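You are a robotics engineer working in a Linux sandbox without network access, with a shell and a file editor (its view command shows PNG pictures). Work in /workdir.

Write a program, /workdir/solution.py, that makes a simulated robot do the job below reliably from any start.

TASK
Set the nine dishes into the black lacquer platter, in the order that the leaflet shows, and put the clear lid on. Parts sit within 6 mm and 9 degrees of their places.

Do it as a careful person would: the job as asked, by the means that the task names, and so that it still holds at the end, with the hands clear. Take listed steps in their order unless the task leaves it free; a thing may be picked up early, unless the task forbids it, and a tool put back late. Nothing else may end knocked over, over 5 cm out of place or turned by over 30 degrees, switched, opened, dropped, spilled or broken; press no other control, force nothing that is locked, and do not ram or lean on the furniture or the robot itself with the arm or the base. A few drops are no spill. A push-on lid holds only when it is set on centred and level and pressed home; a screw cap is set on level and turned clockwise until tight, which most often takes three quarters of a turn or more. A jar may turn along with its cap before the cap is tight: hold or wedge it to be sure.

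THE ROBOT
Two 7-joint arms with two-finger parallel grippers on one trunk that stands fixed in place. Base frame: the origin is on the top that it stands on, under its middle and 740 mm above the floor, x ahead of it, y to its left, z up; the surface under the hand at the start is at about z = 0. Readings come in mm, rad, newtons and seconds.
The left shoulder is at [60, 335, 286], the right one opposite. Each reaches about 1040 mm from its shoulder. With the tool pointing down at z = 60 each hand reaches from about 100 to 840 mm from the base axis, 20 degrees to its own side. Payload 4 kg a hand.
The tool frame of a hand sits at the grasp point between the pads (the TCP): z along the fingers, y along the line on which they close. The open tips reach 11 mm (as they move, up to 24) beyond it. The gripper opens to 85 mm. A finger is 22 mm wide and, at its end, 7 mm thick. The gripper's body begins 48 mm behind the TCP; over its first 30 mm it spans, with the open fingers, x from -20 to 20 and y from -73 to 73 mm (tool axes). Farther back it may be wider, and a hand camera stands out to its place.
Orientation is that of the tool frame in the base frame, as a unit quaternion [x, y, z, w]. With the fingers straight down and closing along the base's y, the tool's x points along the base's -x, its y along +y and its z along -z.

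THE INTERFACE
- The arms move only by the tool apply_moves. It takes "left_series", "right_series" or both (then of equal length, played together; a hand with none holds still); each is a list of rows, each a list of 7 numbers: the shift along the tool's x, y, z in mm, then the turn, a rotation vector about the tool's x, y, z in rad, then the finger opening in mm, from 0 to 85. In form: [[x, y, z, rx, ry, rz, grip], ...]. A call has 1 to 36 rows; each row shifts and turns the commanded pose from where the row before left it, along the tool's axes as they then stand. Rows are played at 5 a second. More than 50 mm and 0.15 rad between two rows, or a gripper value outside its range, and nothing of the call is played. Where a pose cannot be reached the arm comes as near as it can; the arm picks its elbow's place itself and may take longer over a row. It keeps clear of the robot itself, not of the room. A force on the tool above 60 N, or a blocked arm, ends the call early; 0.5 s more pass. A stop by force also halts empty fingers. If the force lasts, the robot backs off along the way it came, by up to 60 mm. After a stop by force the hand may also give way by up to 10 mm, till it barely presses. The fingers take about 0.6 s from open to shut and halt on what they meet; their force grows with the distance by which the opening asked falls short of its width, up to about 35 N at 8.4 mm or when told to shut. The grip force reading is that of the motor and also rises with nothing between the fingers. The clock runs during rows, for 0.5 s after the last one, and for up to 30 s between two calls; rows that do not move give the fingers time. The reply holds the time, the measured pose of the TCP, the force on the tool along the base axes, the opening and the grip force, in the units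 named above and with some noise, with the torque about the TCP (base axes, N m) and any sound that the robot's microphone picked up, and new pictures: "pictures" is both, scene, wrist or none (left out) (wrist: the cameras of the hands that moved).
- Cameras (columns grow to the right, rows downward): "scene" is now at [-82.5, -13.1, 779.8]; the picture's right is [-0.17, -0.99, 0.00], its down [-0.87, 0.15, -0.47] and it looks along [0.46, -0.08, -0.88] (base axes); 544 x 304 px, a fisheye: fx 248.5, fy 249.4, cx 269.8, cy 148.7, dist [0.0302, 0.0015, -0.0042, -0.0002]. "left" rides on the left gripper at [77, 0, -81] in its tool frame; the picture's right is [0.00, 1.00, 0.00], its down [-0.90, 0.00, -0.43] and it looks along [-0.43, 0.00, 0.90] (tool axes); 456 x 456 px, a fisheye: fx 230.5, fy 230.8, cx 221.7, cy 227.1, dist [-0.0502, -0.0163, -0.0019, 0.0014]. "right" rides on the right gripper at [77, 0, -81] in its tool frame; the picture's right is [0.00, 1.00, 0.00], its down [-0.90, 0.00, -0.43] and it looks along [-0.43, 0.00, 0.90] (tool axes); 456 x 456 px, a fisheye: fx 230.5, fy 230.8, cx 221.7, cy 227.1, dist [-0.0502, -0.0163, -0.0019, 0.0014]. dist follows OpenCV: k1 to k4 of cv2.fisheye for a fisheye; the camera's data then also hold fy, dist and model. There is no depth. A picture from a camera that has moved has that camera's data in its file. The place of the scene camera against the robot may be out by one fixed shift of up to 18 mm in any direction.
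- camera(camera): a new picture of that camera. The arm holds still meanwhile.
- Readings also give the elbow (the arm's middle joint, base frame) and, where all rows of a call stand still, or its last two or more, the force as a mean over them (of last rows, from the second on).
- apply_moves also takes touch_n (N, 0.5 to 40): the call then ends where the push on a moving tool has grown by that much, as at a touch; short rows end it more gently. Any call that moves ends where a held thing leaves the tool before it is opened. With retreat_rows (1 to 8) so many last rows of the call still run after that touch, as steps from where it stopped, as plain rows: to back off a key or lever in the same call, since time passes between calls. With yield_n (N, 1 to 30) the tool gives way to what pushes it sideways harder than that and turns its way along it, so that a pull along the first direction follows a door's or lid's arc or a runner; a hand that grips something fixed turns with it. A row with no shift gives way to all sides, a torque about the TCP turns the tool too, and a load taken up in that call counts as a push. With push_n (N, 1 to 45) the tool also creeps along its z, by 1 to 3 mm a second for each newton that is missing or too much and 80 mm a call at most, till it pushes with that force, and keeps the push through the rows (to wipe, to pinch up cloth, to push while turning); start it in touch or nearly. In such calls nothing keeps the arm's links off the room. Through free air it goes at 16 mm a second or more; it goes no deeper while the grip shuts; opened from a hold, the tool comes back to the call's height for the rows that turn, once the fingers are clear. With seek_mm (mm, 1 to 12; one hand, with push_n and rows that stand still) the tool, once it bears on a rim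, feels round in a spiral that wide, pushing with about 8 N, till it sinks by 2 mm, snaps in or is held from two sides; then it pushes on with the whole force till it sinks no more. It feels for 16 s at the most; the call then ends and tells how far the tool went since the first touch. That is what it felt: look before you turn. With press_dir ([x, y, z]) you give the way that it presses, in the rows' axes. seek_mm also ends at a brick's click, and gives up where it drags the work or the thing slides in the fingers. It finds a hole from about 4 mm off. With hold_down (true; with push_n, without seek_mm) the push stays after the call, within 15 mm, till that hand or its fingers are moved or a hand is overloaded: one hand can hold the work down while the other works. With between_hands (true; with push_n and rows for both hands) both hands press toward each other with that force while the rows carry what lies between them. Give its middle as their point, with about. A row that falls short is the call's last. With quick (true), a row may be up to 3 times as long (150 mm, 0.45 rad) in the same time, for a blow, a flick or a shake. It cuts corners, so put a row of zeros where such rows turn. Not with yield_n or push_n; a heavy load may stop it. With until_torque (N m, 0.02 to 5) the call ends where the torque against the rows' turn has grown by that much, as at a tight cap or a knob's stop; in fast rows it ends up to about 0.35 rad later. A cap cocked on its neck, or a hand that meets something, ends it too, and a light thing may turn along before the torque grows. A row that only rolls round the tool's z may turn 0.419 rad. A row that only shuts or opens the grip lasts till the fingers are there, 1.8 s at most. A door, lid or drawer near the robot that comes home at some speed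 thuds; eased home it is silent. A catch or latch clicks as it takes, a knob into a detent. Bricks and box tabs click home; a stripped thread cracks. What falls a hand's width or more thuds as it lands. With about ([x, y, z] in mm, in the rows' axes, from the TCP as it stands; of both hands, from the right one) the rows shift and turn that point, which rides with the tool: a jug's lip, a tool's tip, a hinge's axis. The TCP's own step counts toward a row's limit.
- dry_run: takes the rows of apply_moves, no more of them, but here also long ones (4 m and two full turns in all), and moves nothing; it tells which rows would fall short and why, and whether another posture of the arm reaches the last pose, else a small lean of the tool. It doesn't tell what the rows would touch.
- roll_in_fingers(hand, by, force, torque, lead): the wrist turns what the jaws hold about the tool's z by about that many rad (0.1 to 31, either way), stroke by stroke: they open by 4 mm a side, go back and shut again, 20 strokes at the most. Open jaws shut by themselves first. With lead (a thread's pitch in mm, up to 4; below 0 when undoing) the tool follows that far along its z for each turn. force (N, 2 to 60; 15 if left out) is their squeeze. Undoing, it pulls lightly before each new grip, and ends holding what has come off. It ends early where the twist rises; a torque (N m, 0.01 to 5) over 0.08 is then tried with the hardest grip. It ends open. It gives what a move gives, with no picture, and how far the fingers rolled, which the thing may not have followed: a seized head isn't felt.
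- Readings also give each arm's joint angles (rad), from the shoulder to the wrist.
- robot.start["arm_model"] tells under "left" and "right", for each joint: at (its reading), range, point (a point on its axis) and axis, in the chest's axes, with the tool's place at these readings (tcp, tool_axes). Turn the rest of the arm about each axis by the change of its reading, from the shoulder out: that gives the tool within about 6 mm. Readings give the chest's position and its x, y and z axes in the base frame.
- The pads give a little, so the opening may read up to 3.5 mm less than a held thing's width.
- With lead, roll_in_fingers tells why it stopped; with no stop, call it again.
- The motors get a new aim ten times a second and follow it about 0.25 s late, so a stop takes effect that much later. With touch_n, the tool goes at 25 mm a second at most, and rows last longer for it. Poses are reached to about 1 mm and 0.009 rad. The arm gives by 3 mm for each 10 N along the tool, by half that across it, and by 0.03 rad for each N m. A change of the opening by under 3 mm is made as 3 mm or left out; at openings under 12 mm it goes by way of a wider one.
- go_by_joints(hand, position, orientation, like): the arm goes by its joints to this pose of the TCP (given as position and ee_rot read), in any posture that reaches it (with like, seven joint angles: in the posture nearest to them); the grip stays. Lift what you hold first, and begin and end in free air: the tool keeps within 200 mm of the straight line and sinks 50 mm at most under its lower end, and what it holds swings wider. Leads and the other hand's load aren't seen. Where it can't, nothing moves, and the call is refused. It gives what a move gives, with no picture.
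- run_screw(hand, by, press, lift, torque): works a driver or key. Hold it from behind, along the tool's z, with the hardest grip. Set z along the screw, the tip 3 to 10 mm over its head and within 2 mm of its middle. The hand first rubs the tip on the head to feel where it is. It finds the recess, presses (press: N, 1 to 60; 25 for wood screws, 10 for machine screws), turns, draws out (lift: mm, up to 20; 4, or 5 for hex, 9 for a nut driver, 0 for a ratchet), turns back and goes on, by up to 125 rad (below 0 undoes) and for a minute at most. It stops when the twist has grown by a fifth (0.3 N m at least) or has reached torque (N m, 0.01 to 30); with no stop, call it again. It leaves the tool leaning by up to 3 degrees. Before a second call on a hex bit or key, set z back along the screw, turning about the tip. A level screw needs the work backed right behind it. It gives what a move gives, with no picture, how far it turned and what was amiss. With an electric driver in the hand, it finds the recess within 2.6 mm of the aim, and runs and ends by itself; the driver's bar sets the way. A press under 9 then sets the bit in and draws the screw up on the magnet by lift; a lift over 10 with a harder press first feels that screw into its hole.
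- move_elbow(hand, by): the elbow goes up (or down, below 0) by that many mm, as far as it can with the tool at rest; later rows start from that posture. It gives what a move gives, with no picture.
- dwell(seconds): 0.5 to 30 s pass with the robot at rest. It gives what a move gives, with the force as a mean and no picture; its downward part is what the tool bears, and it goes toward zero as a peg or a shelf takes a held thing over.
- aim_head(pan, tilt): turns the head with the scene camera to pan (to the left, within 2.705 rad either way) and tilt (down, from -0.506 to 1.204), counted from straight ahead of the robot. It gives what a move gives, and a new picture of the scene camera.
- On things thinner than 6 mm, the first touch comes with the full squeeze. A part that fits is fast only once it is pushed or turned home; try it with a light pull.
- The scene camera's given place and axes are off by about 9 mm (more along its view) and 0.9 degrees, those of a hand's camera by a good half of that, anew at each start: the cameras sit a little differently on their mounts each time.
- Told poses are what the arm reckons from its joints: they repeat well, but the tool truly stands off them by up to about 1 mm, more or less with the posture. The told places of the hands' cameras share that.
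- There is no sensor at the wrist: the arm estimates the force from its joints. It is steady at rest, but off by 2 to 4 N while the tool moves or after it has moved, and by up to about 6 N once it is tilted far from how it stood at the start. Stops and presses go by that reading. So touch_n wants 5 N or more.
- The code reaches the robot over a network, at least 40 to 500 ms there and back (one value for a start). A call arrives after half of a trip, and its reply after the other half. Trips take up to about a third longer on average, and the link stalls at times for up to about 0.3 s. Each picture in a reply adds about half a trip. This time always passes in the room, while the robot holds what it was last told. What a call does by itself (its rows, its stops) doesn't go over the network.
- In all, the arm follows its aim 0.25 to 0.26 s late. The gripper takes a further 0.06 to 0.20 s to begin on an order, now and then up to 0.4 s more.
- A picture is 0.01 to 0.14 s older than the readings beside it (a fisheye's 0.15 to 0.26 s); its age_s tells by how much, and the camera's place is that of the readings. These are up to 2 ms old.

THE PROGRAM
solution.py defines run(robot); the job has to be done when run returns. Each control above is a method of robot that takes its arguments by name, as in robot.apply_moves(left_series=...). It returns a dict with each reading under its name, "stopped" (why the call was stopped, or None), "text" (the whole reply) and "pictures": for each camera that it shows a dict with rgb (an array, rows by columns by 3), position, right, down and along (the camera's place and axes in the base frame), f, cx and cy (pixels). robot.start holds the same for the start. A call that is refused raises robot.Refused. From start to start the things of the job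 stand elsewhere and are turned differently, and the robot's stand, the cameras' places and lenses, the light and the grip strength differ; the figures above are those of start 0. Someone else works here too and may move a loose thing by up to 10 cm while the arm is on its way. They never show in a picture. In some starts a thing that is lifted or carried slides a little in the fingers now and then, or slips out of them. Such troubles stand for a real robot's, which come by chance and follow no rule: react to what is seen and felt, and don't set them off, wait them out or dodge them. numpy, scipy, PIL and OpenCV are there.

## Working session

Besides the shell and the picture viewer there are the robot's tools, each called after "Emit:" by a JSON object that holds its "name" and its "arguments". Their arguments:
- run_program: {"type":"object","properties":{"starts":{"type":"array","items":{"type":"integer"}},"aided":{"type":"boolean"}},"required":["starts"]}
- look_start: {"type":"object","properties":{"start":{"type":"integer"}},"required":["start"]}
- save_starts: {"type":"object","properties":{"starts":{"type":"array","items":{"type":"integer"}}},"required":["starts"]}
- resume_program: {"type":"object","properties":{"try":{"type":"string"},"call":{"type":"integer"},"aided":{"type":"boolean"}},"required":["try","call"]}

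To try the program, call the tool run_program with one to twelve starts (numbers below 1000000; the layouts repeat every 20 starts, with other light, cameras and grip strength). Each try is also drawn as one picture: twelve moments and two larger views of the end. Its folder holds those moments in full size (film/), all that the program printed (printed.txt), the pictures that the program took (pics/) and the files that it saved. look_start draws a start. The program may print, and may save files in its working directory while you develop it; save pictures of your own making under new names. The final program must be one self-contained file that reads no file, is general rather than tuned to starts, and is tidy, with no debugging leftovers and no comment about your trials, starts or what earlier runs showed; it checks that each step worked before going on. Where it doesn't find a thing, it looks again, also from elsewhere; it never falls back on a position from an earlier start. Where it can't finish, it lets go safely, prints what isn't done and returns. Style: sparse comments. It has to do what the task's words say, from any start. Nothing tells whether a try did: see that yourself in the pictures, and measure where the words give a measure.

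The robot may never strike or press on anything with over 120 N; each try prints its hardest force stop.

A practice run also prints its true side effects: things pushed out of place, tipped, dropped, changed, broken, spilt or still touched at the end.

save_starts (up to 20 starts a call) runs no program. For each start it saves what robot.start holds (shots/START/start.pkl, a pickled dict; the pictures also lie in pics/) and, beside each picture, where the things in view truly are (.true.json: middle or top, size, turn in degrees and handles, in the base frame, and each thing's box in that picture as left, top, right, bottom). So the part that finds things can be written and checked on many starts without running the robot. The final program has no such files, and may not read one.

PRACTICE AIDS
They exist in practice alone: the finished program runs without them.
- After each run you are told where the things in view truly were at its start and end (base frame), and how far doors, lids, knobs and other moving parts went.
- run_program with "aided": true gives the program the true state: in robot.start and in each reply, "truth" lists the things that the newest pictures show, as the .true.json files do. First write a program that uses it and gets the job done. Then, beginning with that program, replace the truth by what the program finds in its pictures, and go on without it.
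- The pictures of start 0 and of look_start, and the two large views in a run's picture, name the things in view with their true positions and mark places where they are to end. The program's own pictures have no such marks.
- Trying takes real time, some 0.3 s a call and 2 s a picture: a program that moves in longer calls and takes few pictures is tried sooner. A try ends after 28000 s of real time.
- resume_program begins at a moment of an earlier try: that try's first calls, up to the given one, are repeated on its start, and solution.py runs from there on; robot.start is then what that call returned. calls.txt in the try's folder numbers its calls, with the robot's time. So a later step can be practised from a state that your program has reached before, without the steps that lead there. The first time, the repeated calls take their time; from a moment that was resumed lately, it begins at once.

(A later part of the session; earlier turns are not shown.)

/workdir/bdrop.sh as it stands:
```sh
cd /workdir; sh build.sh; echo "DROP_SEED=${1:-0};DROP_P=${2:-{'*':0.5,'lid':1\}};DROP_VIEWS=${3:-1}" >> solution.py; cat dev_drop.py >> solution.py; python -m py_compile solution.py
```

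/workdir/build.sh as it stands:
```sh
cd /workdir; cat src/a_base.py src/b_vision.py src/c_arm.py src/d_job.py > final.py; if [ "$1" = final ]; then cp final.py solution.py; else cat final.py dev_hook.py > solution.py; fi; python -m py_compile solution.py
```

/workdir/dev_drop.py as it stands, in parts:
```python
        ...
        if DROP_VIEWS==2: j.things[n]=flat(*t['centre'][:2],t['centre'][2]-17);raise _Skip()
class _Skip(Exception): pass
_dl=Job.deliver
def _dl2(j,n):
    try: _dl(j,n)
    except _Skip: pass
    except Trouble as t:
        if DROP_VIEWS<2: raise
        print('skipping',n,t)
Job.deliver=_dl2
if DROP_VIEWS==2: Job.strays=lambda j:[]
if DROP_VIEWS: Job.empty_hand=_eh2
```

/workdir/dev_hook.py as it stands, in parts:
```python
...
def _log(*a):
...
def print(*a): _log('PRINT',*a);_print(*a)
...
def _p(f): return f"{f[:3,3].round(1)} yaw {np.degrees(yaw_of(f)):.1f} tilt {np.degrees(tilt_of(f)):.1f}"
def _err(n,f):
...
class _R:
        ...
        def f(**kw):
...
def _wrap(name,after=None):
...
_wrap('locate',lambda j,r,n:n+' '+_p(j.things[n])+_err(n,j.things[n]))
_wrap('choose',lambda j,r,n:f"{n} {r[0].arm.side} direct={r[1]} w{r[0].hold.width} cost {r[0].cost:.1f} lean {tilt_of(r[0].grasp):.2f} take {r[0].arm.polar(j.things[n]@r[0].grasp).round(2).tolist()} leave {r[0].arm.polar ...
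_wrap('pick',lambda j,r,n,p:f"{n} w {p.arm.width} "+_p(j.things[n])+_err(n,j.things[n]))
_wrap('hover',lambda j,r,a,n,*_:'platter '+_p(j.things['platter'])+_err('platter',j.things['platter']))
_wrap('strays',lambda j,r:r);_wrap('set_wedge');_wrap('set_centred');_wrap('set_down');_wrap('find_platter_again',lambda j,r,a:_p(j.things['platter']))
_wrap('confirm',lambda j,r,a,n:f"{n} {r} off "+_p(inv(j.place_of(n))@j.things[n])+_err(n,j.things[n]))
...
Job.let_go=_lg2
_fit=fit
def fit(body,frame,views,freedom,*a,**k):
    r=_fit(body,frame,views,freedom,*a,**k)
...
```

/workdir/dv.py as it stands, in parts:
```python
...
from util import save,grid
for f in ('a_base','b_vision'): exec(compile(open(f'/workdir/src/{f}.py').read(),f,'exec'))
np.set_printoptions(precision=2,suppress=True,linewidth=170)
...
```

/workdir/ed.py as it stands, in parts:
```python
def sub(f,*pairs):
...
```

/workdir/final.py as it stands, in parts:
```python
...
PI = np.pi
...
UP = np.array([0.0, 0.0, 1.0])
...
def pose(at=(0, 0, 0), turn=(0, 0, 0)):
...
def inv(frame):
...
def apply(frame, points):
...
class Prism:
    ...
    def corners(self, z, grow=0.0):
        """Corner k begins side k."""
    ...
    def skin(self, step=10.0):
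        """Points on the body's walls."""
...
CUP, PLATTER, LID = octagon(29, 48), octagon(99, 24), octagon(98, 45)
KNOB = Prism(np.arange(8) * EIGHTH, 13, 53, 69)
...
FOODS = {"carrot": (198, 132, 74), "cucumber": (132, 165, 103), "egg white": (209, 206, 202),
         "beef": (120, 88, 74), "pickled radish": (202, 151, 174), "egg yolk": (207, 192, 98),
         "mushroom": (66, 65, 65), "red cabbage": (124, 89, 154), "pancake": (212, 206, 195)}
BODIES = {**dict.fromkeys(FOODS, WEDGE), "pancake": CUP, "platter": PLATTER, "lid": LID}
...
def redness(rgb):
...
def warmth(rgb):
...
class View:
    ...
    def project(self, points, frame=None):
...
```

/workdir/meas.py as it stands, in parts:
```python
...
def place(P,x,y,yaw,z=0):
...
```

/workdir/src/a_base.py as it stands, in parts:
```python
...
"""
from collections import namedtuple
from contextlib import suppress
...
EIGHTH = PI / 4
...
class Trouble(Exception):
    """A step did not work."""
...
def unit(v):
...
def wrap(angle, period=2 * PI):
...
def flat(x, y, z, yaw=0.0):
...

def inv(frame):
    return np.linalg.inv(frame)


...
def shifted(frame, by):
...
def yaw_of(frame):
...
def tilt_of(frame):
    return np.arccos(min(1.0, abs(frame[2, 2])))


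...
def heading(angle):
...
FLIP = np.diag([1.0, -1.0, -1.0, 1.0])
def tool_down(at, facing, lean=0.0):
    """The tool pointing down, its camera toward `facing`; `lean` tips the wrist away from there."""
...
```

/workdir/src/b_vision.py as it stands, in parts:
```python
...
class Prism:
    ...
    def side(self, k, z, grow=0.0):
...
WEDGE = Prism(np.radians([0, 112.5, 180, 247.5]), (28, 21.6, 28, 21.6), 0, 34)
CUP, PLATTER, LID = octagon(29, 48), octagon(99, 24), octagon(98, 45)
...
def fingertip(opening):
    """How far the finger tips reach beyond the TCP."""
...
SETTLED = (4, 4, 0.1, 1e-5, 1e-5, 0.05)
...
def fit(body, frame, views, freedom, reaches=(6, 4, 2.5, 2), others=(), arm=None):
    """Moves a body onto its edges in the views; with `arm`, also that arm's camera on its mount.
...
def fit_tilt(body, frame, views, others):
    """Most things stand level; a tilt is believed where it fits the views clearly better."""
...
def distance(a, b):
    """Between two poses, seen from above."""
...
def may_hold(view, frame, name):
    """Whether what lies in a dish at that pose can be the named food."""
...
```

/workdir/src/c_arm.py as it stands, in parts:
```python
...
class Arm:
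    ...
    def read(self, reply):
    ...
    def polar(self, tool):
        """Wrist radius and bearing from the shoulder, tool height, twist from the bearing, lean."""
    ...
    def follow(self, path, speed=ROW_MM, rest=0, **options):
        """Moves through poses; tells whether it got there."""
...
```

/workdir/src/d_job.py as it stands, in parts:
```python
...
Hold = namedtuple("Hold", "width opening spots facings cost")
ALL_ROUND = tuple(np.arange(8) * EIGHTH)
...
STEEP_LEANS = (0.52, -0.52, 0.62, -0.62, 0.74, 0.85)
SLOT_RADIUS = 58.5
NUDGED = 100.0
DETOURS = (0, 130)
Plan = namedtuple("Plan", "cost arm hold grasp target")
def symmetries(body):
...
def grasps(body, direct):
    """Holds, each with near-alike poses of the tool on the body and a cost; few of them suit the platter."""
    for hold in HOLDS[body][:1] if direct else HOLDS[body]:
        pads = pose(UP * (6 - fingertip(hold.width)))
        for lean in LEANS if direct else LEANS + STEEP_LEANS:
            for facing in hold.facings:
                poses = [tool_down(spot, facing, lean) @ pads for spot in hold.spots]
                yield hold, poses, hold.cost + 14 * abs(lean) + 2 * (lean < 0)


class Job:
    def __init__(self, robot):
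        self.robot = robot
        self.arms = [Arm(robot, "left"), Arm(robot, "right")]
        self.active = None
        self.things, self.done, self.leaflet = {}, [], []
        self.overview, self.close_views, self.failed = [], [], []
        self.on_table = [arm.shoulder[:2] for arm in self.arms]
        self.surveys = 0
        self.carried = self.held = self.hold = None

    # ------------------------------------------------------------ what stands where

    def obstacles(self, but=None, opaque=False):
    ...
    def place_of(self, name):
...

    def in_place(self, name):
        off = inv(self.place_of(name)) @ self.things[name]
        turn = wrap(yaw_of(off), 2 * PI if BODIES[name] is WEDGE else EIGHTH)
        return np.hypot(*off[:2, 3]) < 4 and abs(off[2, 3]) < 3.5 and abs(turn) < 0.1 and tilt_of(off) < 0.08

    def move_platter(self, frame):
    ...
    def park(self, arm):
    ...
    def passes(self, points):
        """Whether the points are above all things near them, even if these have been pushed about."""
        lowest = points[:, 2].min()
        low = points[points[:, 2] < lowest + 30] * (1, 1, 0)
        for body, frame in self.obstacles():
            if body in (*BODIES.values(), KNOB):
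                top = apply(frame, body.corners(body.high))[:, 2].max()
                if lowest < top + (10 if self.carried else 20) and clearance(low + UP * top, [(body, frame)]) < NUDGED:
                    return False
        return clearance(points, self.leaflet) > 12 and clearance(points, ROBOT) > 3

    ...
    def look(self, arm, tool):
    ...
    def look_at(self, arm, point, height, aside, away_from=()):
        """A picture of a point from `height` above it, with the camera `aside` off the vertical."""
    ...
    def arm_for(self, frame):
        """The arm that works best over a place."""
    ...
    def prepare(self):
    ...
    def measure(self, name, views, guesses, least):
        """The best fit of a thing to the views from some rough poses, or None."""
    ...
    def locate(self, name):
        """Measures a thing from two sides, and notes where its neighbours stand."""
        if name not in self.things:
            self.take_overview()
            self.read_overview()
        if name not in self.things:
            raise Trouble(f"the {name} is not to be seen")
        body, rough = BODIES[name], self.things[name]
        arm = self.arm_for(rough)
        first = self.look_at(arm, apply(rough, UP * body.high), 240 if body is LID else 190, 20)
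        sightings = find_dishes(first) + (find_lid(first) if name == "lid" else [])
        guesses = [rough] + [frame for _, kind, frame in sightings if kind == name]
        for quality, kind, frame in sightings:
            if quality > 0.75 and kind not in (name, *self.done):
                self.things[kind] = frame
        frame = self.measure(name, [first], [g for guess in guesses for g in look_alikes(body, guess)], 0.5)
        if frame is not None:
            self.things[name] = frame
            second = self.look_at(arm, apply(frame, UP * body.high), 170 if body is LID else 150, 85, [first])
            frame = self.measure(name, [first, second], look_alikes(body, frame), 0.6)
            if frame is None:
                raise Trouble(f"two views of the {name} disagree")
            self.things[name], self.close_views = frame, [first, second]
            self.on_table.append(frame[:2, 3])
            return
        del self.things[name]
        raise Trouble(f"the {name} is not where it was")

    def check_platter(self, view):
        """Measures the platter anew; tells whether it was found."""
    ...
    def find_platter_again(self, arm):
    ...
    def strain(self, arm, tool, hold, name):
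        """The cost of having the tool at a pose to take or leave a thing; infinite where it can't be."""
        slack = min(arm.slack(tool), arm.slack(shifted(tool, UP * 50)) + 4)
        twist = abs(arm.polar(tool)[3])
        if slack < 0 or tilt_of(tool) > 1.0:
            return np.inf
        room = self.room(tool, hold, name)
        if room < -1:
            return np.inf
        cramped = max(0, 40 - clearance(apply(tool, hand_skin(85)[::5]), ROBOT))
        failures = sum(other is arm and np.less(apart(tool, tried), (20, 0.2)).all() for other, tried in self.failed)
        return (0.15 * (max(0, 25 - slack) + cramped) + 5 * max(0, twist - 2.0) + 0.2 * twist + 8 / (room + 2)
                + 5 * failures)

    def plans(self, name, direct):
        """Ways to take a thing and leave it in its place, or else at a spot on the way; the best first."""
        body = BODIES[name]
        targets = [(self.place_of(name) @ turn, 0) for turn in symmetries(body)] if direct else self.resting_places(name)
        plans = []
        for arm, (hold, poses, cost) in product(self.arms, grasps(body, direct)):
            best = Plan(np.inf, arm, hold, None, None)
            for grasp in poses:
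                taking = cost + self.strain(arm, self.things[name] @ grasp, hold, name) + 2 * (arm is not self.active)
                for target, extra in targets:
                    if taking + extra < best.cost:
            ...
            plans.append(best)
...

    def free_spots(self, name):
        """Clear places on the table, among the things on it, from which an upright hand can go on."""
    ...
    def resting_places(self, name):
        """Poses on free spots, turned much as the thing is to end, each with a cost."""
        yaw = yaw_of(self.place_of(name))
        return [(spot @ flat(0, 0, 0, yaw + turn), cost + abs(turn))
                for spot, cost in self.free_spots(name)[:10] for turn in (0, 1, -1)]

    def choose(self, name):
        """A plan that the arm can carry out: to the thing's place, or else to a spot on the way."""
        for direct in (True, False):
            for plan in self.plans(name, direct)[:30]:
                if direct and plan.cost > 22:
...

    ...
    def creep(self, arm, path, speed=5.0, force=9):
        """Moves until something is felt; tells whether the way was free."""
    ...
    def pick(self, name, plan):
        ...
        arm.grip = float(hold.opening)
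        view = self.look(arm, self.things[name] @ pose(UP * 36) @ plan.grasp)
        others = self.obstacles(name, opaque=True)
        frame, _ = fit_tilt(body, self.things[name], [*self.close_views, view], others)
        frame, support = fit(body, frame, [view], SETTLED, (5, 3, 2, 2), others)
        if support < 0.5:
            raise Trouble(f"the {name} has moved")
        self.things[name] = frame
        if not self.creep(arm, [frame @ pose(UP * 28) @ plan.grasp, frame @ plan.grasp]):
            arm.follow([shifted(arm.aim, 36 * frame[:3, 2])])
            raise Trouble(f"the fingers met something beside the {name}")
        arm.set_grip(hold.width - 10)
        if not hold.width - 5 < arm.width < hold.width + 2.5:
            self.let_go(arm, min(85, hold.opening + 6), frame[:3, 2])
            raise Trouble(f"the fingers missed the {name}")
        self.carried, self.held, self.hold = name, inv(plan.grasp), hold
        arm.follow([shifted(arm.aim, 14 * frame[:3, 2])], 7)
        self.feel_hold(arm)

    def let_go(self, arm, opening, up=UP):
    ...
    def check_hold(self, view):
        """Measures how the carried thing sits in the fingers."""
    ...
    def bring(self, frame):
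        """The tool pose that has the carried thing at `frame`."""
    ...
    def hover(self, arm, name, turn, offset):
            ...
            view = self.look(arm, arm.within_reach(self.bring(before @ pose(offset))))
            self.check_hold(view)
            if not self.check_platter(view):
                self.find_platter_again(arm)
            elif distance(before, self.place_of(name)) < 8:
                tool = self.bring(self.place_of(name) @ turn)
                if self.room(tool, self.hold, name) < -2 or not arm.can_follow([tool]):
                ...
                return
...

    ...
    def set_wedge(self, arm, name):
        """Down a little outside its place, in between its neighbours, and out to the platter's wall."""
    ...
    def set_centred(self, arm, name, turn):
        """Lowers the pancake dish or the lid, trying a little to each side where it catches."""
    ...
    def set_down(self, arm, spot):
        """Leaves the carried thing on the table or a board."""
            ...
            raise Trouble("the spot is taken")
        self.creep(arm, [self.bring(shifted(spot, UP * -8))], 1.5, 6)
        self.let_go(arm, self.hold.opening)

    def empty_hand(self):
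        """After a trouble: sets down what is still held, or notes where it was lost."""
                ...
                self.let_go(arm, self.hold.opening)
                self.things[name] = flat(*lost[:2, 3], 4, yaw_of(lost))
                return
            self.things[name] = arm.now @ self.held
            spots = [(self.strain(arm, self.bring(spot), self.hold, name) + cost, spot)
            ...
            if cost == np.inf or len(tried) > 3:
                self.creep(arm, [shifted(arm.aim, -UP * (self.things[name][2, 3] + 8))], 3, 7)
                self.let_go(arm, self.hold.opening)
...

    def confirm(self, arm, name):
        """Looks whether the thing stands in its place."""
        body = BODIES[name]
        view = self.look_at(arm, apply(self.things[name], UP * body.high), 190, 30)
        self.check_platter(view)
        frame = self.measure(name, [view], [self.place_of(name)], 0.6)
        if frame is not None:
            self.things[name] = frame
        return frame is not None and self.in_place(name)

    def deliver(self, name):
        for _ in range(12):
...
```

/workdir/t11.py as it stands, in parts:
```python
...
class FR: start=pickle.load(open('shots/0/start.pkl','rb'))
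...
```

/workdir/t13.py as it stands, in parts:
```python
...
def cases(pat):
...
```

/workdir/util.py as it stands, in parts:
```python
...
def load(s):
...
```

View /workdir/v/ff3.png

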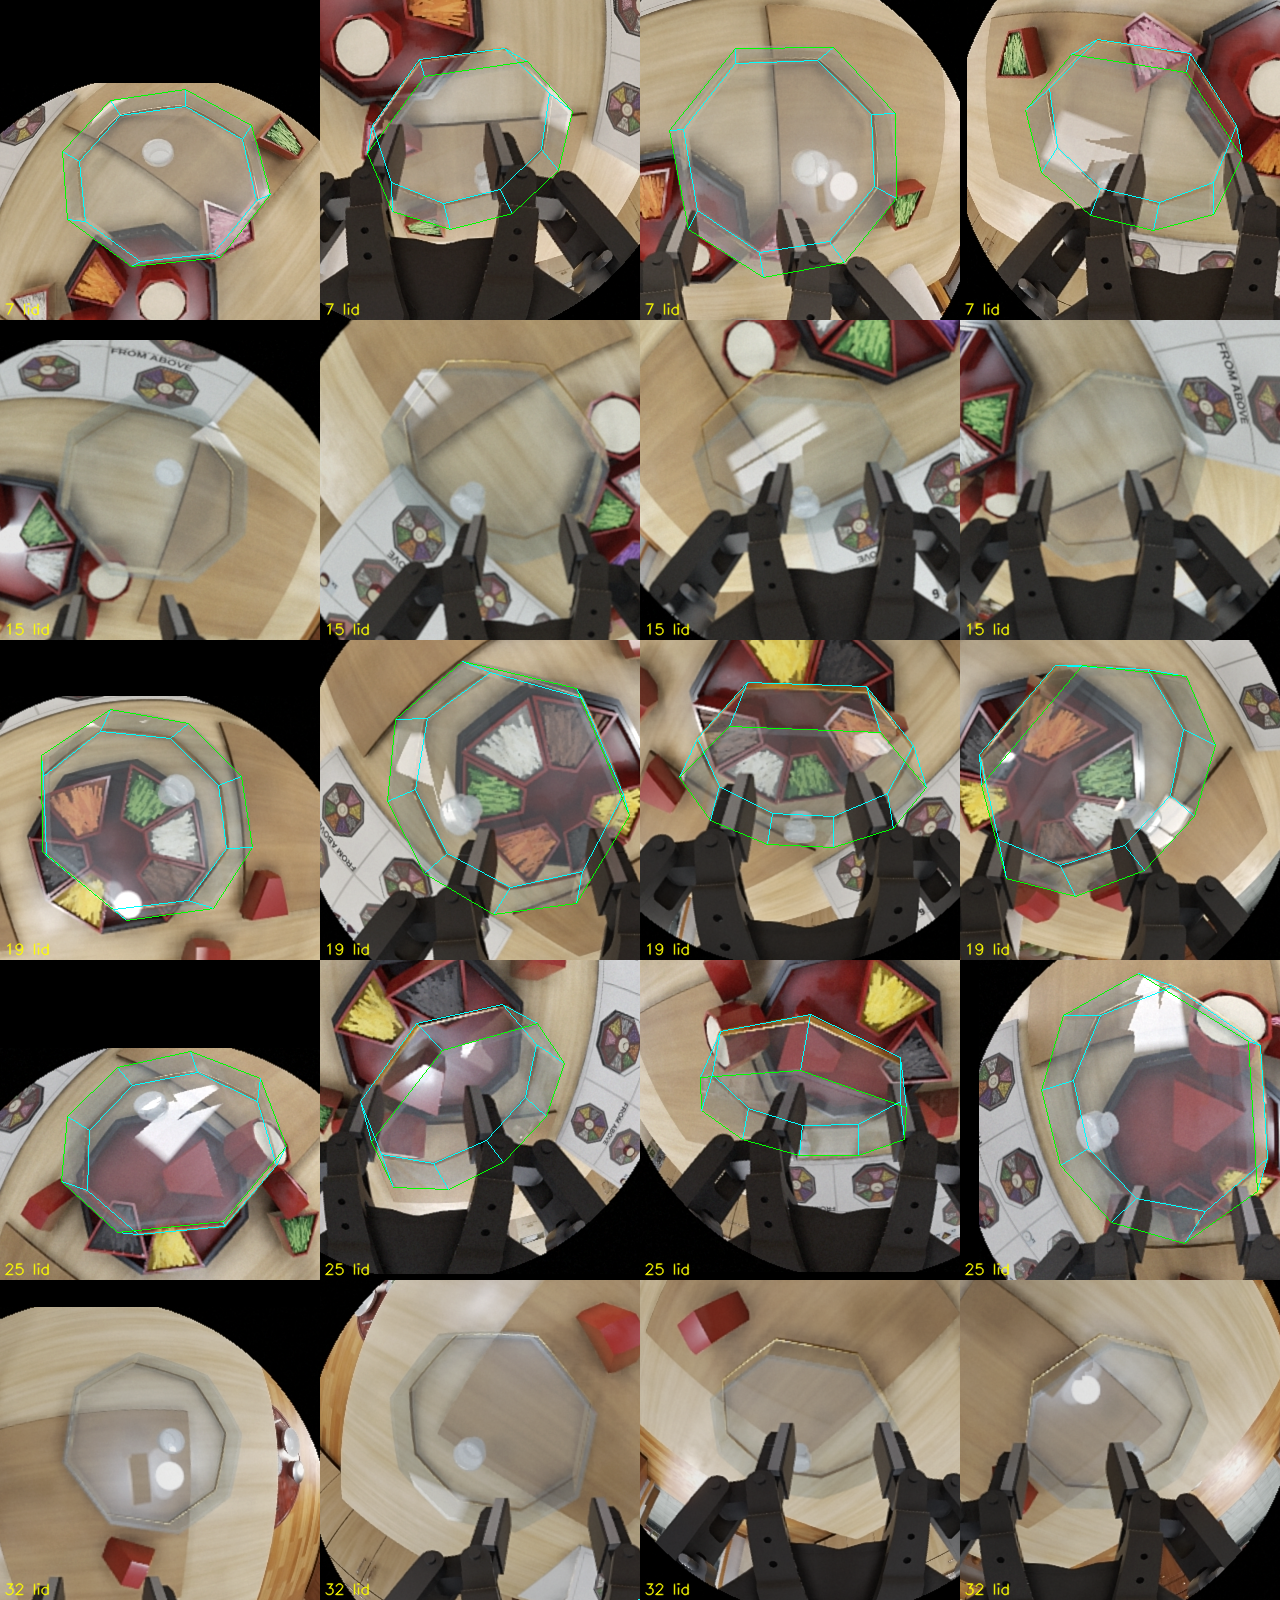

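```bash
cd /workdir && cat > src/b2_fallen.py <<'E'


# ---------------------------------------------------------------- things that have fallen

def vertices(body):
    return np.vstack([body.corners(body.low), body.corners(body.high)])


def line_maps(rgb):
    """How sharp an edge runs through each pixel in each of twelve directions, from 0 to 1."""
    x, y = np.meshgrid(*[np.arange(-8, 9.0)] * 2)
    maps = []
    for angle in np.arange(12) * PI / 12:
        along, across = x * np.cos(angle) + y * np.sin(angle), y * np.cos(angle) - x * np.sin(angle)
        kernel = across * np.exp(-across ** 2 / 2 - along ** 2 / 18)
        maps.append(np.linalg.norm(cv2.filter2D(np.log(rgb + 30), -1, kernel / abs(kernel).sum()), axis=-1))
    maps = (maps - np.mean(maps, 0)).clip(min=0)
    return maps / (maps + 0.015)


def face_maps(view, name, body):
    """How well the colour at each pixel suits each face of a dish, the lid's glass or its knob."""
    rgb = cv2.GaussianBlur(view.rgb, (0, 0), 2)
    if name == "lid":
        pale = 2 - 3 * warmth(rgb) / np.median(warmth(rgb[:250][view.lit[:250]]))
        return np.array([pale if body is KNOB else np.ones_like(pale)] * len(body.faces)).clip(0, 1)
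    bottom = (redness(rgb) - 1.4 * max(0, redness(np.array(FOODS[name])))) / 40
    return np.array([redness(rgb) / 40] * len(body.reach) + [1 - bottom, bottom]).clip(0, 1)


class Likeness:
    """Rates many poses of a body at once against one view, by its edges and the colours of its faces."""

    def __init__(self, view, name, body):
        self.view, self.body, self.corners = view, body, vertices(body)
        self.sharp, self.suits, self.lines = line_maps(view.rgb), face_maps(view, name, body), None
        count = len(body.reach)
        walls = [(k, (k + 1) % count) for k in range(count)]
        self.ends = np.vstack([[(a, b), (a + count, b + count), (b, b + count)] for a, b in walls])
        self.borders = np.vstack([[(a, count + 1), (a, count), (a, b)] for a, b in walls])
        ring = np.arange(0, count, count // 4)
        faces = np.eye(2 * count)[np.array([(a, b, b + count, a + count) for a, b in walls] + [ring + count, ring])]
        self.spots = 0.55 * faces + 0.45 * faces.mean(1, keepdims=True)
        self.areas = np.linalg.norm(np.diff(faces @ self.corners, axis=1), axis=-1)[:, :2].prod(1)
        seen = view.lit.astype(np.uint8)
        for part, frame in view.blockers:
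            cv2.fillConvexPoly(seen, cv2.convexHull(np.int32(view.project(apply(frame, part.skin())))), 0)
        self.seen = cv2.erode(seen, np.ones((7, 7), np.uint8), borderValue=0)

    def blur(self, pixels):
        disc = cv2.getStructuringElement(cv2.MORPH_ELLIPSE, (2 * int(pixels) + 1,) * 2)
        self.lines = np.array([cv2.GaussianBlur(cv2.dilate(m, disc) + m, (0, 0), 0.6 * pixels) / 2 for m in self.sharp])

    def tally(self, maps, which, pixels, weights):
        """The sums of a map's weighted values at pixels, and of the weights; unseen pixels count a little against."""
        columns, rows = np.moveaxis((pixels + 0.5).astype(np.int32).clip(0, len(self.seen) - 1), -1, 0)
        seen = self.seen[rows, columns]
        return [((maps[which[..., None], rows, columns] * seen).sum(-1) * weights).sum(-1),
                ((0.1 + 0.9 * seen).sum(-1) * weights).sum(-1)]

    def rate(self, frames):
        turns, shifts = frames[:, :3, :3], frames[:, :3, 3]
        pixels = self.view.project(self.corners @ turns.swapaxes(1, 2) + shifts[:, None])
        eye = ((self.view.eye - shifts)[:, None] @ turns)[:, 0]
        facing = (eye @ self.body.faces.T - self.body.limits).clip(min=0) / np.linalg.norm(eye, axis=1)[:, None]
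        starts = pixels[:, self.ends[:, 0]]
        runs = pixels[:, self.ends[:, 1]] - starts
        ways = np.round(np.arctan2(runs[..., 1], runs[..., 0]) * 12 / PI).astype(int) % 12
        along = starts[:, :, None] + runs[:, :, None] * np.linspace(0.15, 0.85, 4)[:, None]
        shown = (facing[:, self.borders].max(-1) > 0) | (self.body is LID)
        spots = np.einsum("fsc,ncx->nfsx", self.spots, pixels, optimize=True)
        return np.array(self.tally(self.lines, ways, along, np.linalg.norm(runs, axis=-1) * shown)
                        + self.tally(self.suits, np.arange(len(self.suits)), spots, facing * self.areas))


def poses(shifts, turns):
    frames = np.tile(np.eye(4), (len(shifts), 1, 1))
    frames[:, :3, :3], frames[:, :3, 3] = Rotation.from_rotvec(turns).as_matrix(), shifts
    return frames


def underside(body, frames):
    """The height of the body's lowest corner."""
    return (frames[..., 2, :3] @ vertices(body).T).min(-1) + frames[..., 2, 3]


def scattered(body, near, count, random):
    """Random poses round a place, many of them resting on a face."""
    downs = body.faces[-1:] if body is LID else body.faces[[0, 1, -3, -2, -1, -1]]
    rests = np.array([pose(turn=Rotation.align_vectors([-UP], [down])[0].as_rotvec()) for down in downs])
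    turns = random.normal(0, 0.25, (count, 3)) * (random.random((count, 1)) < 0.6)
    frames = (poses(near + random.normal(0, 75, (count, 3)), random.uniform(-PI, PI, (count, 1)) * UP)
              @ poses(0 * turns, turns) @ rests[random.integers(len(rests), size=count)] @ pose(-UP * body.high / 2))
    frames[:, 2, 3] += 5 - underside(body, frames) + random.uniform(0, 50, count) * (random.random(count) < 0.3)
    return frames


def find_fallen(views, name, near, taken):
    """The likeliest pose, however turned, of a thing near a place and off the `taken` ones; and its rating."""
    random = np.random.default_rng(0)
    body = BODIES[name]
    parts = [[Likeness(view, name, part) for view in views] for part in ((LID, KNOB) if body is LID else (body,))]
    middle = pose(UP * body.high / 2)

    def rate(frames):
        sums = [sum(likeness.rate(frames) for likeness in part) for part in parts]
        rating = np.mean([edges / length + 0.6 * (colour / area - 1) for edges, length, colour, area in sums], 0)
        middles = (frames @ middle)[:, :3, 3]
        rating -= sum(np.linalg.norm(middles - place, axis=1) < 30 for place in taken)
        return rating + 0.02 * (underside(body, frames) + 2).clip(max=0) - ((middles - near) ** 2).sum(1) / 800 ** 2

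    frames = scattered(body, near, 300000, random)
    for pixels, kept in ((5, 1000), (4, 500), (3, 200), (2, 80), (1, 30), (0.6, 10)):
        for likeness in sum(parts, []):
            likeness.blur(pixels)
        ratings = np.concatenate([rate(frames[first:first + 3000]) for first in range(0, len(frames), 3000)])
        best = np.argsort(-ratings)[:kept]
        frames, ratings = frames[best], ratings[best]
        for _ in range(20 + 6000 // kept):
            steps = random.normal(0, pixels, (kept, 6)) * random.random((kept, 1))
            moved = frames @ middle @ poses(steps[:, :3], steps[:, 3:] / body.reach[0]) @ inv(middle)
            new = rate(moved)
            frames, ratings = np.where((new > ratings)[:, None, None], moved, frames), np.maximum(ratings, new)
    return frames[ratings.argmax()], ratings.max()
E
export OMP_NUM_THREADS=1 OPENBLAS_NUM_THREADS=1; (python t14.py dish 2 018 > /tmp/a.txt 2>&1 & (python t14.py lid 3 018; python t14.py level 4 018) > /tmp/b.txt 2>&1; wait); cat /tmp/a.txt /tmp/b.txt
```

```text
1 start61 egg white tilt 90 89 err [-0.9  1.4 -0.5] rating 0.74  10
2 start61 beef tilt 88 88 err [-0.4  0.7 -0.9] rating 0.77  10
3 start61 pickled radish tilt 10 11 err [ 0.9  1.6 -0.5] rating 0.74  10
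4 start61 egg yolk tilt 81 81 err [-0.5  0.3 -0.9] rating 0.7  9
8 start65 carrot tilt 28 27 err [0.2 0.9 2.6] rating 0.64  9
11 start65 pickled radish tilt 90 90 err [ 1.1  0.9 -1.2] rating 0.72  9
13 start65 mushroom tilt 180 177 err [ 0.7  2.7 -1.1] rating 0.73  10
14 start65 pancake tilt 29 28 err [ 1.1 -0.1  0.9] rating 0.7  16
16 start66 carrot tilt 90 90 err [0.  0.1 0.3] rating 0.76  10
17 start66 pickled radish tilt 180 27 err [144.2 226.9   6.1] rating 0.6 BAD 10
18 start66 pancake tilt 90 88 err [ 0.  -1.5 -0.2] rating 0.69  16
20 start73 carrot tilt 180 176 err [-1.3 -0.7 -1.2] rating 0.75  10
21 start73 pickled radish tilt 72 72 err [-0.1 -1.2 -0.6] rating 0.76  10
22 start73 mushroom tilt 28 31 err [ 0.4 -1.7 -0.2] rating 0.81  10
23 start73 red cabbage tilt 90 89 err [ 0.6 -0.6 -0.3] rating 0.7  10
24 start73 pancake tilt 46 48 err [-0.6 -0.9 -0.5] rating 0.74  16
26 start76 cucumber tilt 90 89 err [ 0.2 -0.7  0. ] rating 0.79  10
27 start76 egg white tilt 0 4 err [-0.7  0.6 -0.1] rating 0.75  11
28 start76 beef tilt 180 177 err [-0.9 -1.  -0.2] rating 0.67  10
29 start76 pickled radish tilt 31 32 err [0.1 1.1 1.9] rating 0.81  10
30 start76 egg yolk tilt 90 87 err [ 0.6  0.7 -0.8] rating 0.72  10
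31 start76 pancake tilt 55 56 err [-1.  -0.3  0.2] rating 0.73  16
7 start61 lid tilt 12 11 err [-0.5  0.2  0.9] rating 0.44  30
15 start65 lid tilt 18 18 err [1.  0.  1.1] rating 0.46  29
19 start66 lid tilt 20 19 err [ 1.1 -0.1  1.1] rating 0.51  32
25 start73 lid tilt 24 23 err [-1.1 -1.2  0.5] rating 0.47  32
32 start76 lid tilt 3 3 err [ 0.4 -1.1  0.9] rating 0.5  31
36 start79 lid tilt 10 10 err [ 0.5 -0.   1.3] rating 0.51  32
0 start61 cucumber tilt 0 2 err [-1.7  0.4 -2.6] rating 0.75  10
5 start61 red cabbage tilt 0 3 err [ 1.1 -0.7 -3. ] rating 0.75  10
6 start61 pancake tilt 0 2 err [-0.6  1.1 -3. ] rating 0.72  16
9 start65 egg white tilt 0 2 err [ 1.5  0.1 -1. ] rating 0.83  10
10 start65 beef tilt 0 5 err [ 2.1  2.5 -0.8] rating 0.73  10
12 start65 egg yolk tilt 0 2 err [-0.9 -0.5  1. ] rating 0.73  10
27 start76 egg white tilt 0 4 err [-0.7  0.6 -0.1] rating 0.75  11
33 start79 carrot tilt 0 2 err [ 1.6  0.7 -0.4] rating 0.65  10
34 start79 beef tilt 0 3 err [ 2.   0.3 -4.1] rating 0.79 BAD 10
35 start79 pancake tilt 0 4 err [-1.9  0.1  0.5] rating 0.73  15
```

```bash
cd /workdir && cat > t15.py <<'E'
from t14 import *
part=int(sys.argv[1]);C=[c for c in cases(['018']) if c[3] and len(c[2])==4];out=[]
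for ci,(d,n,vs,t) in enumerate(C):
    if ci%2!=part: continue
    vs[0].arm.mount=vs[0].r['mount'];th=vs[0].r['things'];b=BODIES[n];T={}
    for v in vs: T.update(v.truth)
    if ci==17:
        fr,r=find_fallen(vs,n,np.array(t['centre']),[np.array(x['centre']) for m,x in T.items() if m in FOODS and m!=n]);print('17',r,apply(fr,UP*17)-t['centre'],fr[2,2])
    if ci%3==0 and n!='lid': continue
    taken=[np.array(x['centre']) for m,x in T.items() if m in FOODS and n!='lid' or m==n]+[apply(f,UP*17) for m,f in th.items() if m in FOODS and m not in T and n!='lid']
    fr,r=find_fallen(vs,n,th[n][:3,3],taken);p=apply(fr,UP*b.high/2)
    m=min(T,key=lambda m:np.linalg.norm(T[m]['centre']-p));print(ci,n,round(r,2),'near',m,round(np.linalg.norm(T[m]['centre']-p)),'under',round(underside(b,fr)),end=' | ')
E
export OMP_NUM_THREADS=1 OPENBLAS_NUM_THREADS=1; (python t15.py 0 > /tmp/a.txt 2>&1 & python t15.py 1 > /tmp/b.txt 2>&1; wait); cat /tmp/a.txt /tmp/b.txt
```

```text
2 beef 0.53 near carrot 30 under 35 | 4 egg yolk 0.46 near carrot 90 under -2 | 8 carrot 0.47 near platter 108 under 3 | 10 beef 0.5 near mushroom 30 under 28 | 14 pancake 0.36 near cucumber 31 under -1 | 16 carrot 0.48 near platter 108 under -1 | 20 carrot 0.47 near platter leaflet 122 under -2 | 22 mushroom 0.5 near carrot 50 under -1 | 26 cucumber 0.41 near pickled radish 52 under 3 | 28 beef 0.44 near platter 111 under -2 | 32 lid 0.17 near lid 199 under 7 | 34 beef 0.5 near cucumber 30 under 17 | 36 lid 0.33 near lid 30 under 2 | 1 egg white 0.5 near carrot 49 under 0 | 5 red cabbage 0.47 near mushroom 56 under 49 | 7 lid 0.26 near lid 30 under -1 | 11 pickled radish 0.55 near egg white 30 under 24 | 13 mushroom 0.48 near cucumber 38 under -1 | 15 lid 0.31 near egg white 18 under -2 | 17 0.6305605075048625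 [ 0.68 -0.67 -0.82] -0.996946957129628
17 pickled radish 0.59 near carrot 31 under 31 | 19 lid 0.34 near cucumber 7 under -2 | 23 red cabbage 0.49 near platter 29 under 9 | 25 lid 0.35 near lid 30 under 12 | 29 pickled radish 0.48 near pickled radish 32 under -1 | 31 pancake 0.39 near pancake 44 under 38 | 35 pancake 0.45 near egg white 57 under -2 | 
```

```bash
cd /workdir && python - <<'E'
from ed import sub
sub('build.sh','src/b_vision.py src/c_arm.py','src/b_vision.py src/b2_fallen.py src/c_arm.py')
sub('dv.py',"('a_base','b_vision')","('a_base','b_vision','b2_fallen')")
sub('src/a_base.py','np.arccos(min(1.0, abs(frame[2, 2])))','np.arccos(np.clip(frame[2, 2], -1, 1))',
'from collections import namedtuple','from collections import Counter, namedtuple',
'''def inv(frame):''','''def resting(down):
    """The turn that makes a direction point straight down."""
    return pose(turn=Rotation.align_vectors([-UP], [down])[0].as_rotvec())


def inv(frame):''')
sub('src/b2_fallen.py','np.array([pose(turn=Rotation.align_vectors([-UP], [down])[0].as_rotvec()) for down in downs])','np.array([resting(down) for down in downs])',
'def find_fallen(views, name, near, taken):','def find_fallen(views, name, near, taken, random):','''    random = np.random.default_rng(0)
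''','')
sub('t14.py','th[n][:3,3],taken)','th[n][:3,3],taken,np.random.default_rng(0))')
sub('dev_hook.py','tilt_of(r[0].grasp)','tilt_of(r[0].grasp@FLIP)',"_wrap('strays',lambda j,r:r)","_wrap('recheck',lambda j,r:j.done);_wrap('search_round',lambda j,r,a,n:n+' '+(_p(r)+_err(n,r) if r is not None else 'None'))",
"_fit=fit\n","_ff=find_fallen\ndef find_fallen(v,n,*a):\n    r=_ff(v,n,*a);_log('  fallen',round(r[1],2),_p(r[0]),_err(n,r[0]));return r\n_fit=fit\n")
sub('dev_drop.py','''class _Skip(Exception): pass
_dl=Job.deliver
def _dl2(j,n):
    try: _dl(j,n)
    except _Skip: pass
    except Trouble as t:
        if DROP_VIEWS<2: raise
        print('skipping',n,t)
Job.deliver=_dl2
if DROP_VIEWS==2: Job.strays=lambda j:[]
''','')
sub('src/d_job.py',
'''SLOT_RADIUS = 58.5
''','''SLOT_RADIUS = 58.5
TOPPLED = 0.4
''',
'''class Job:
''','''def toppled_grasps(body):
    """Holds across two parallel faces of a dish, from all round their edge."""
    middle = UP * body.high / 2
    pairs = [(normal, UP, 2 * body.reach[0]) for normal in body.normals[:1 if body is WEDGE else 4]]
    for across, first, width in [(UP, heading(0), body.high), *pairs]:
        hold = Hold(width, width + 12, (), (), 0)
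        room = body.limits - body.faces @ (middle - width / 2 * across)
        for angle, way in product(np.arange(24) * PI / 12, (across, -across)):
            out = apply(pose(turn=angle * across), first)
            edge = min(gap / rate for gap, rate in zip(room, body.faces @ out) if rate > 0.01)
            grasp = pose(middle + out * (edge - 14 + fingertip(width)))
            grasp[:3, :3] = np.transpose([np.cross(out, way), way, -out])
            yield hold, [grasp], 0


def ways_to_right(body, frame):
    """Poses on the table, with costs, from which a toppled dish falls on its bottom, or if upside down on its side."""
    downs = [(-UP, 0)] + [(np.sin(0.62) * normal - np.cos(0.62) * UP, 3) for normal in body.normals]
    if tilt_of(frame) > 1.9:
        downs += [(np.sin(1.27) * heading(angle) + np.cos(1.27) * UP, 8) for angle in (PI / 2, -PI / 2)]
    for (down, cost), yaw in product(downs, ALL_ROUND):
        turned = flat(0, 0, 0, yaw) @ resting(down) @ pose(-UP * body.high / 2)
        yield shifted(turned, -UP * underside(body, turned)), cost


class Job:
''',
'''        self.surveys = 0
''','''        self.surveys = 0
        self.shaken = False
        self.random = np.random.default_rng(0)
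''',
'''    def in_place(self, name):
        off = inv(self.place_of(name)) @ self.things[name]
        turn = wrap(yaw_of(off), 2 * PI if BODIES[name] is WEDGE else EIGHTH)
        return np.hypot(*off[:2, 3]) < 4 and abs(off[2, 3]) < 3.5 and abs(turn) < 0.1 and tilt_of(off) < 0.08
''','''    def in_place(self, name, ease=1.0):
        off = inv(self.place_of(name)) @ self.things[name]
        turn = wrap(yaw_of(off), 2 * PI if BODIES[name] is WEDGE else EIGHTH)
        return max(np.hypot(*off[:2, 3]) / 4, abs(off[2, 3]) / 3.5, abs(turn) / 0.1, tilt_of(off) / 0.08) < ease

    def missing(self):
        return [name for name in (*FOODS, "lid") if name not in self.done]
''',
'top = apply(frame, body.corners(body.high))[:, 2].max()','top = apply(frame, vertices(body))[:, 2].max()',
'''            if frame is None:
                raise Trouble(f"two views of the {name} disagree")
            self.things[name], self.close_views = frame, [first, second]
            self.on_table.append(frame[:2, 3])
            return
        del self.things[name]
        raise Trouble(f"the {name} is not where it was")
''','''            self.close_views = [first, second]
        if frame is None:
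            frame = self.search_round(arm, name)
        if frame is None:
            self.lost[name] = self.things.pop(name)
            raise Trouble(f"the {name} is not where it was")
        self.things[name] = frame
        self.on_table.append(frame[:2, 3])

    def search_round(self, arm, name):
        """Looks from all sides for a thing that may have rolled off, toppled or landed on something."""
        body = BODIES[name]
        near = self.things[name][:3, 3] * (1, 1, 0) + UP * 35
        taken = [apply(frame, UP * BODIES[other].high / 2) for other, frame in self.things.items()
                 if other in FOODS and name not in (other, "lid")]
        for _ in range(2):
            views = []
            for aside in (40, 100, 100, 100):
                views.append(self.look_at(arm, near, 230 if body is LID else 190, aside, views))
            frame, rating = find_fallen(views, name, near, taken, self.random)
            found = rating > (0.39 if body is LID else 0.58)
            near, before = apply(frame, UP * body.high / 2), near
            if found and np.linalg.norm(near - before) < 80:
                break
        if not found:
            return None
        exact = self.measure(name, views, [frame], 0.6) if tilt_of(frame) < TOPPLED else None
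        self.close_views = [] if exact is None else views
        if exact is not None or tilt_of(frame) > TOPPLED or body is LID:
            return frame if exact is None else exact
        return frame if any(may_hold(view, frame, name) for view in views) else None
''',
'''        if name not in self.things:
            raise Trouble(f"the {name} is not to be seen")
        body, rough = BODIES[name], self.things[name]
''','''        if name not in self.things and name not in self.lost:
            raise Trouble(f"the {name} is not to be seen")
        body, rough = BODIES[name], self.things.setdefault(name, self.lost.get(name))
''',
'''        self.things, self.done, self.leaflet = {}, [], []
''','''        self.things, self.lost, self.done, self.leaflet = {}, {}, [], []
''',
'''        slack = min(arm.slack(tool), arm.slack(shifted(tool, UP * 50)) + 4)
        twist = abs(arm.polar(tool)[3])
        if slack < 0 or tilt_of(tool) > 1.0:
            return np.inf
        room = self.room(tool, hold, name)
        if room < -1:
            return np.inf
''','''        if tilt_of(tool @ FLIP) > 1.0:
            return np.inf
        slack = min(arm.slack(tool), arm.slack(shifted(tool, UP * 50)) + 4)
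        if slack < 0 or (room := self.room(tool, hold, name)) < -1:
            return np.inf
        twist = abs(arm.polar(tool)[3])
''',
'''        targets = [(self.place_of(name) @ turn, 0) for turn in symmetries(body)] if direct else self.resting_places(name)
        plans = []
        for arm, (hold, poses, cost) in product(self.arms, grasps(body, direct)):
            best = Plan(np.inf, arm, hold, None, None)
            for grasp in poses:
''','''        targets = [(self.place_of(name) @ turn, 0) for turn in symmetries(body)] if direct else self.resting_places(name)
        ways = toppled_grasps(body) if self.toppled(name) and not direct else grasps(body, direct)
        plans = []
        for arm, (hold, alike, cost) in product(self.arms, ways):
            best = Plan(np.inf, arm, hold, None, None)
            for grasp in alike:
''',
'''                poses = [tool_down(spot, facing, lean) @ pads for spot in hold.spots]
                yield hold, poses, hold.cost''','''                alike = [tool_down(spot, facing, lean) @ pads for spot in hold.spots]
                yield hold, alike, hold.cost''',
'''        yaw = yaw_of(self.place_of(name))
        return [(spot''','''        if self.toppled(name):
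            return [(spot @ turned, cost + extra) for spot, cost in self.free_spots(name)[:4]
                    for turned, extra in ways_to_right(BODIES[name], self.things[name])]
        yaw = yaw_of(self.place_of(name))
        return [(spot''',
'''    def missing(self):''','''    def toppled(self, name):
        return name in FOODS and tilt_of(self.things[name]) > TOPPLED

    def missing(self):''',
'''        for direct in (True, False):
''','''        for direct in (False, True) if self.shaken or self.toppled(name) else (True, False):
''',
'''        view = self.look(arm, self.things[name] @ pose(UP * 36) @ plan.grasp)
        others = self.obstacles(name, opaque=True)
        frame, _ = fit_tilt(body, self.things[name], [*self.close_views, view], others)
        frame, support = fit(body, frame, [view], SETTLED, (5, 3, 2, 2), others)
        if support < 0.5:
            raise Trouble(f"the {name} has moved")
        self.things[name] = frame
        if not self.creep(arm, [frame @ pose(UP * 28) @ plan.grasp, frame @ plan.grasp]):
            arm.follow([shifted(arm.aim, 36 * frame[:3, 2])])
            raise Trouble(f"the fingers met something beside the {name}")
''','''        frame = self.things[name]
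        back = -(frame @ plan.grasp)[:3, 2] if self.toppled(name) else frame[:3, 2]
        view = self.look(arm, shifted(frame @ plan.grasp, 36 * back))
        if self.close_views:
            others = self.obstacles(name, opaque=True)
            frame, _ = fit_tilt(body, frame, [*self.close_views, view], others)
            frame, support = fit(body, frame, [view], SETTLED, (5, 3, 2, 2), others)
            if support < 0.5:
                raise Trouble(f"the {name} has moved")
            self.things[name] = frame
        if not self.creep(arm, [shifted(frame @ plan.grasp, 28 * back), frame @ plan.grasp]):
            arm.follow([shifted(arm.aim, 36 * back)])
            raise Trouble(f"the fingers met something beside the {name}")
''',
'min(85, hold.opening + 6), frame[:3, 2])','min(85, hold.opening + 6), back)',
'''        arm.follow([shifted(arm.aim, 14 * frame[:3, 2])], 7)
''','''        arm.follow([shifted(arm.aim, 14 * unit(back + UP))], 7)
''',
'''        try:
            self.check_hold(view)
        except Trouble as trouble:
            print("Setting down by feel:", trouble)
''','''        if self.held[2, 2] < -0.6:
            with suppress(Trouble):
                self.check_hold(view)
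''',
'''        self.creep(arm, [self.bring(shifted(spot, UP * -8))], 1.5, 6)
        self.let_go(arm, self.hold.opening)
''','''        self.creep(arm, [self.bring(shifted(spot, UP * -8))], 1.5, 6)
        self.let_go(arm, self.hold.opening, -arm.now[:3, 2] if tilt_of(spot) > TOPPLED else UP)
''',
'''                self.things[name] = flat(*lost[:2, 3], 4, yaw_of(lost))
''','''                self.things[name] = flat(*lost[:2, 3], 4, yaw_of(lost))
                self.shaken |= distance(lost, self.things["platter"]) < 250
''',
'''self.things[name][2, 3] + 8))], 3, 7)''','''underside(BODIES[name], self.things[name]) + 8))], 3, 7)''')
s=open('src/d_job.py').read()
i=s.index('    def deliver(self, name):')
s=s[:i]+'''    def recheck(self):
        """Looks over the dishes that were set; those no longer in their places are to be done again."""
        arm = self.arm_for(self.things["platter"])
        for _ in range(3):
            view = self.look_at(arm, apply(self.things["platter"], UP * 40), 220, 20)
            if self.check_platter(view):
                break
            self.find_platter_again(arm)
        else:
            raise Trouble("the platter could not be made out")
        for name in list(self.done):
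            if not self.seen_in_place(name, view, 1.35):
                self.done.remove(name)
        self.shaken = False

    def attempt(self, name):
        """Takes a thing to its place, or a step toward that; tells whether it is there."""
        self.locate(name)
        there = self.in_place(name)
        if self.shaken and (there or distance(self.things[name], self.things["platter"]) > 140):
            self.recheck()
        if there or name != self.missing()[0]:
            return there
        plan, direct = self.choose(name)
        turn = inv(self.place_of(name)) @ plan.target
        self.failed.append((plan.arm, self.things[name] @ plan.grasp))
        self.pick(name, plan)
        if not direct:
            self.set_down(plan.arm, plan.target)
            return False
        if BODIES[name] is WEDGE:
            self.set_wedge(plan.arm, name)
        else:
            self.set_centred(plan.arm, name, turn)
        return self.confirm(plan.arm, name)

    def work(self):
        self.prepare()
        self.on_table += list(apply(self.things["platter"], PLATTER.corners(0))[:, :2])
        self.on_table += [frame[:2, 3] + (-40, y) for _, frame in self.leaflet for y in (-200, 200)]
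        attempts = Counter()
        while self.missing():
            name = self.missing()[0]
            attempts[name] += 1
            if attempts[name] > 15:
                raise Trouble(f"the {name} could not be set in its place")
            try:
                if self.attempt(name):
                    self.done.append(name)
                    if self.missing() == ["lid"] and attempts["lid"] == 0 and name == "pancake":
                        self.recheck()
            except Trouble as trouble:
                print("Trying again:", trouble)
                self.empty_hand()


def run(robot):
    job = Job(robot)
    try:
        job.work()
    except (Trouble, robot.Refused) as trouble:
        print("Stopped:", trouble)
    print("Not done: " + ", ".join(job.missing()) if job.missing() else "The platter is filled and its lid is on.")
    with suppress(Trouble, robot.Refused):
        job.empty_hand()
        job.park(job.active)
'''
open('src/d_job.py','w').write(s)
sub('src/d_job.py','''    def confirm(self, arm, name):
        """Looks whether the thing stands in its place."""
        body = BODIES[name]
        view = self.look_at(arm, apply(self.things[name], UP * body.high), 190, 30)
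        self.check_platter(view)
        frame = self.measure(name, [view], [self.place_of(name)], 0.6)
        if frame is not None:
            self.things[name] = frame
        return frame is not None and self.in_place(name)
''','''    def seen_in_place(self, name, view, ease=1.0):
        frame = self.measure(name, [view], [self.place_of(name)], 0.6)
        if frame is not None:
            self.things[name] = frame
        return frame is not None and self.in_place(name, ease)

    def confirm(self, arm, name):
        view = self.look_at(arm, apply(self.things[name], UP * BODIES[name].high), 190, 30)
        self.check_platter(view)
        return self.seen_in_place(name, view)
''')
E
sh bdrop.sh 0 "{'*':0.5,'lid':1}" 0
cat > t16.py <<'E'
# offline: plans for the fallen cases
from t13 import *
C=[c for c in cases(['018']) if c[3] and len(c[2])==4]
import os
F=pickle.load(open('fallen.pkl','rb')) if os.path.exists('fallen.pkl') else {}
for ci,(d,n,vs,t) in enumerate(C):
    if n=='lid' or t['tilt']<20 or ci%2!=int(sys.argv[1]): continue
    vs[0].arm.mount=vs[0].r['mount'];th=vs[0].r['things'];b=BODIES[n]
    fr,r=find_fallen(vs,n,np.array(t['centre']),[apply(f,UP*17) for m,f in th.items() if m in FOODS and m!=n],np.random.default_rng(0))
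    j=Job(FR);j.things=dict(th);j.things[n]=fr;j.on_table+=[f[:2,3] for f in th.values()];j.overview=[];t0=time.time()
    P=j.plans(n,False)
    print(ci,d,n,t['tilt'],len(P),[(round(p.cost,1),p.arm.side,p.hold.width,'tool',round(tilt_of(fr@p.grasp@FLIP),2),round(tilt_of(p.target@p.grasp@FLIP),2),'to',round(tilt_of(p.target),2)) for p in P[:1]],round(time.time()-t0),flush=True)
E
export OMP_NUM_THREADS=1 OPENBLAS_NUM_THREADS=1; (python t16.py 0 > /tmp/a.txt 2>&1 & python t16.py 1 > /tmp/b.txt 2>&1; wait); cat /tmp/a.txt /tmp/b.txt | sed 's/np.float64//g'
```

```text
2 start61 beef 88 16 [((15.3), 'right', (56.0), 'tool', (0.76), (0.79), 'to', (0.0))] 1
4 start61 egg yolk 81 12 [((16.0), 'right', 34, 'tool', (0.21), (0.95), 'to', (0.62))] 1
8 start65 carrot 28 25 [((13.2), 'right', (56.0), 'tool', (0.2), (0.52), 'to', (0.0))] 1
14 start65 pancake 29 58 [((12.4), 'right', (58.0), 'tool', (0.49), (0.0), 'to', (0.0))] 3
16 start66 carrot 90 10 [((17.4), 'left', 34, 'tool', (0.13), (0.96), 'to', (0.62))] 1
18 start66 pancake 90 6 [((16.7), 'right', 48, 'tool', (0.52), (0.97), 'to', (0.62))] 1
20 start73 carrot 180 0 [] 0
22 start73 mushroom 28 8 [((15.6), 'right', (56.0), 'tool', (0.38), (0.52), 'to', (0.0))] 1
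24 start73 pancake 46 22 [((13.4), 'right', (58.0), 'tool', (0.58), (0.52), 'to', (0.0))] 2
26 start76 cucumber 90 6 [((17.4), 'right', 34, 'tool', (0.02), (0.95), 'to', (0.62))] 1
28 start76 beef 180 8 [((21.7), 'left', (56.0), 'tool', (0.51), (0.75), 'to', (1.87))] 1
30 start76 egg yolk 90 10 [((16.4), 'right', 34, 'tool', (0.14), (0.96), 'to', (0.62))] 1
1 start61 egg white 90 9 [((17.7), 'left', 34, 'tool', (0.15), (0.96), 'to', (0.62))] 1
11 start65 pickled radish 90 8 [((16.6), 'left', 34, 'tool', (0.26), (0.97), 'to', (0.62))] 1
13 start65 mushroom 180 10 [((21.0), 'right', (56.0), 'tool', (0.53), (0.75), 'to', (1.87))] 1
17 start66 pickled radish 180 7 [((21.8), 'left', (56.0), 'tool', (0.49), (0.75), 'to', (1.87))] 1
21 start73 pickled radish 72 10 [((18.0), 'left', 34, 'tool', (0.35), (0.96), 'to', (0.62))] 1
23 start73 red cabbage 90 12 [((17.5), 'left', 34, 'tool', (0.02), (0.95), 'to', (0.62))] 1
29 start76 pickled radish 31 14 [((14.0), 'left', (56.0), 'tool', (0.23), (0.52), 'to', (0.0))] 1
31 start76 pancake 55 28 [((13.9), 'left', (58.0), 'tool', (0.67), (0.52), 'to', (0.0))] 2
```

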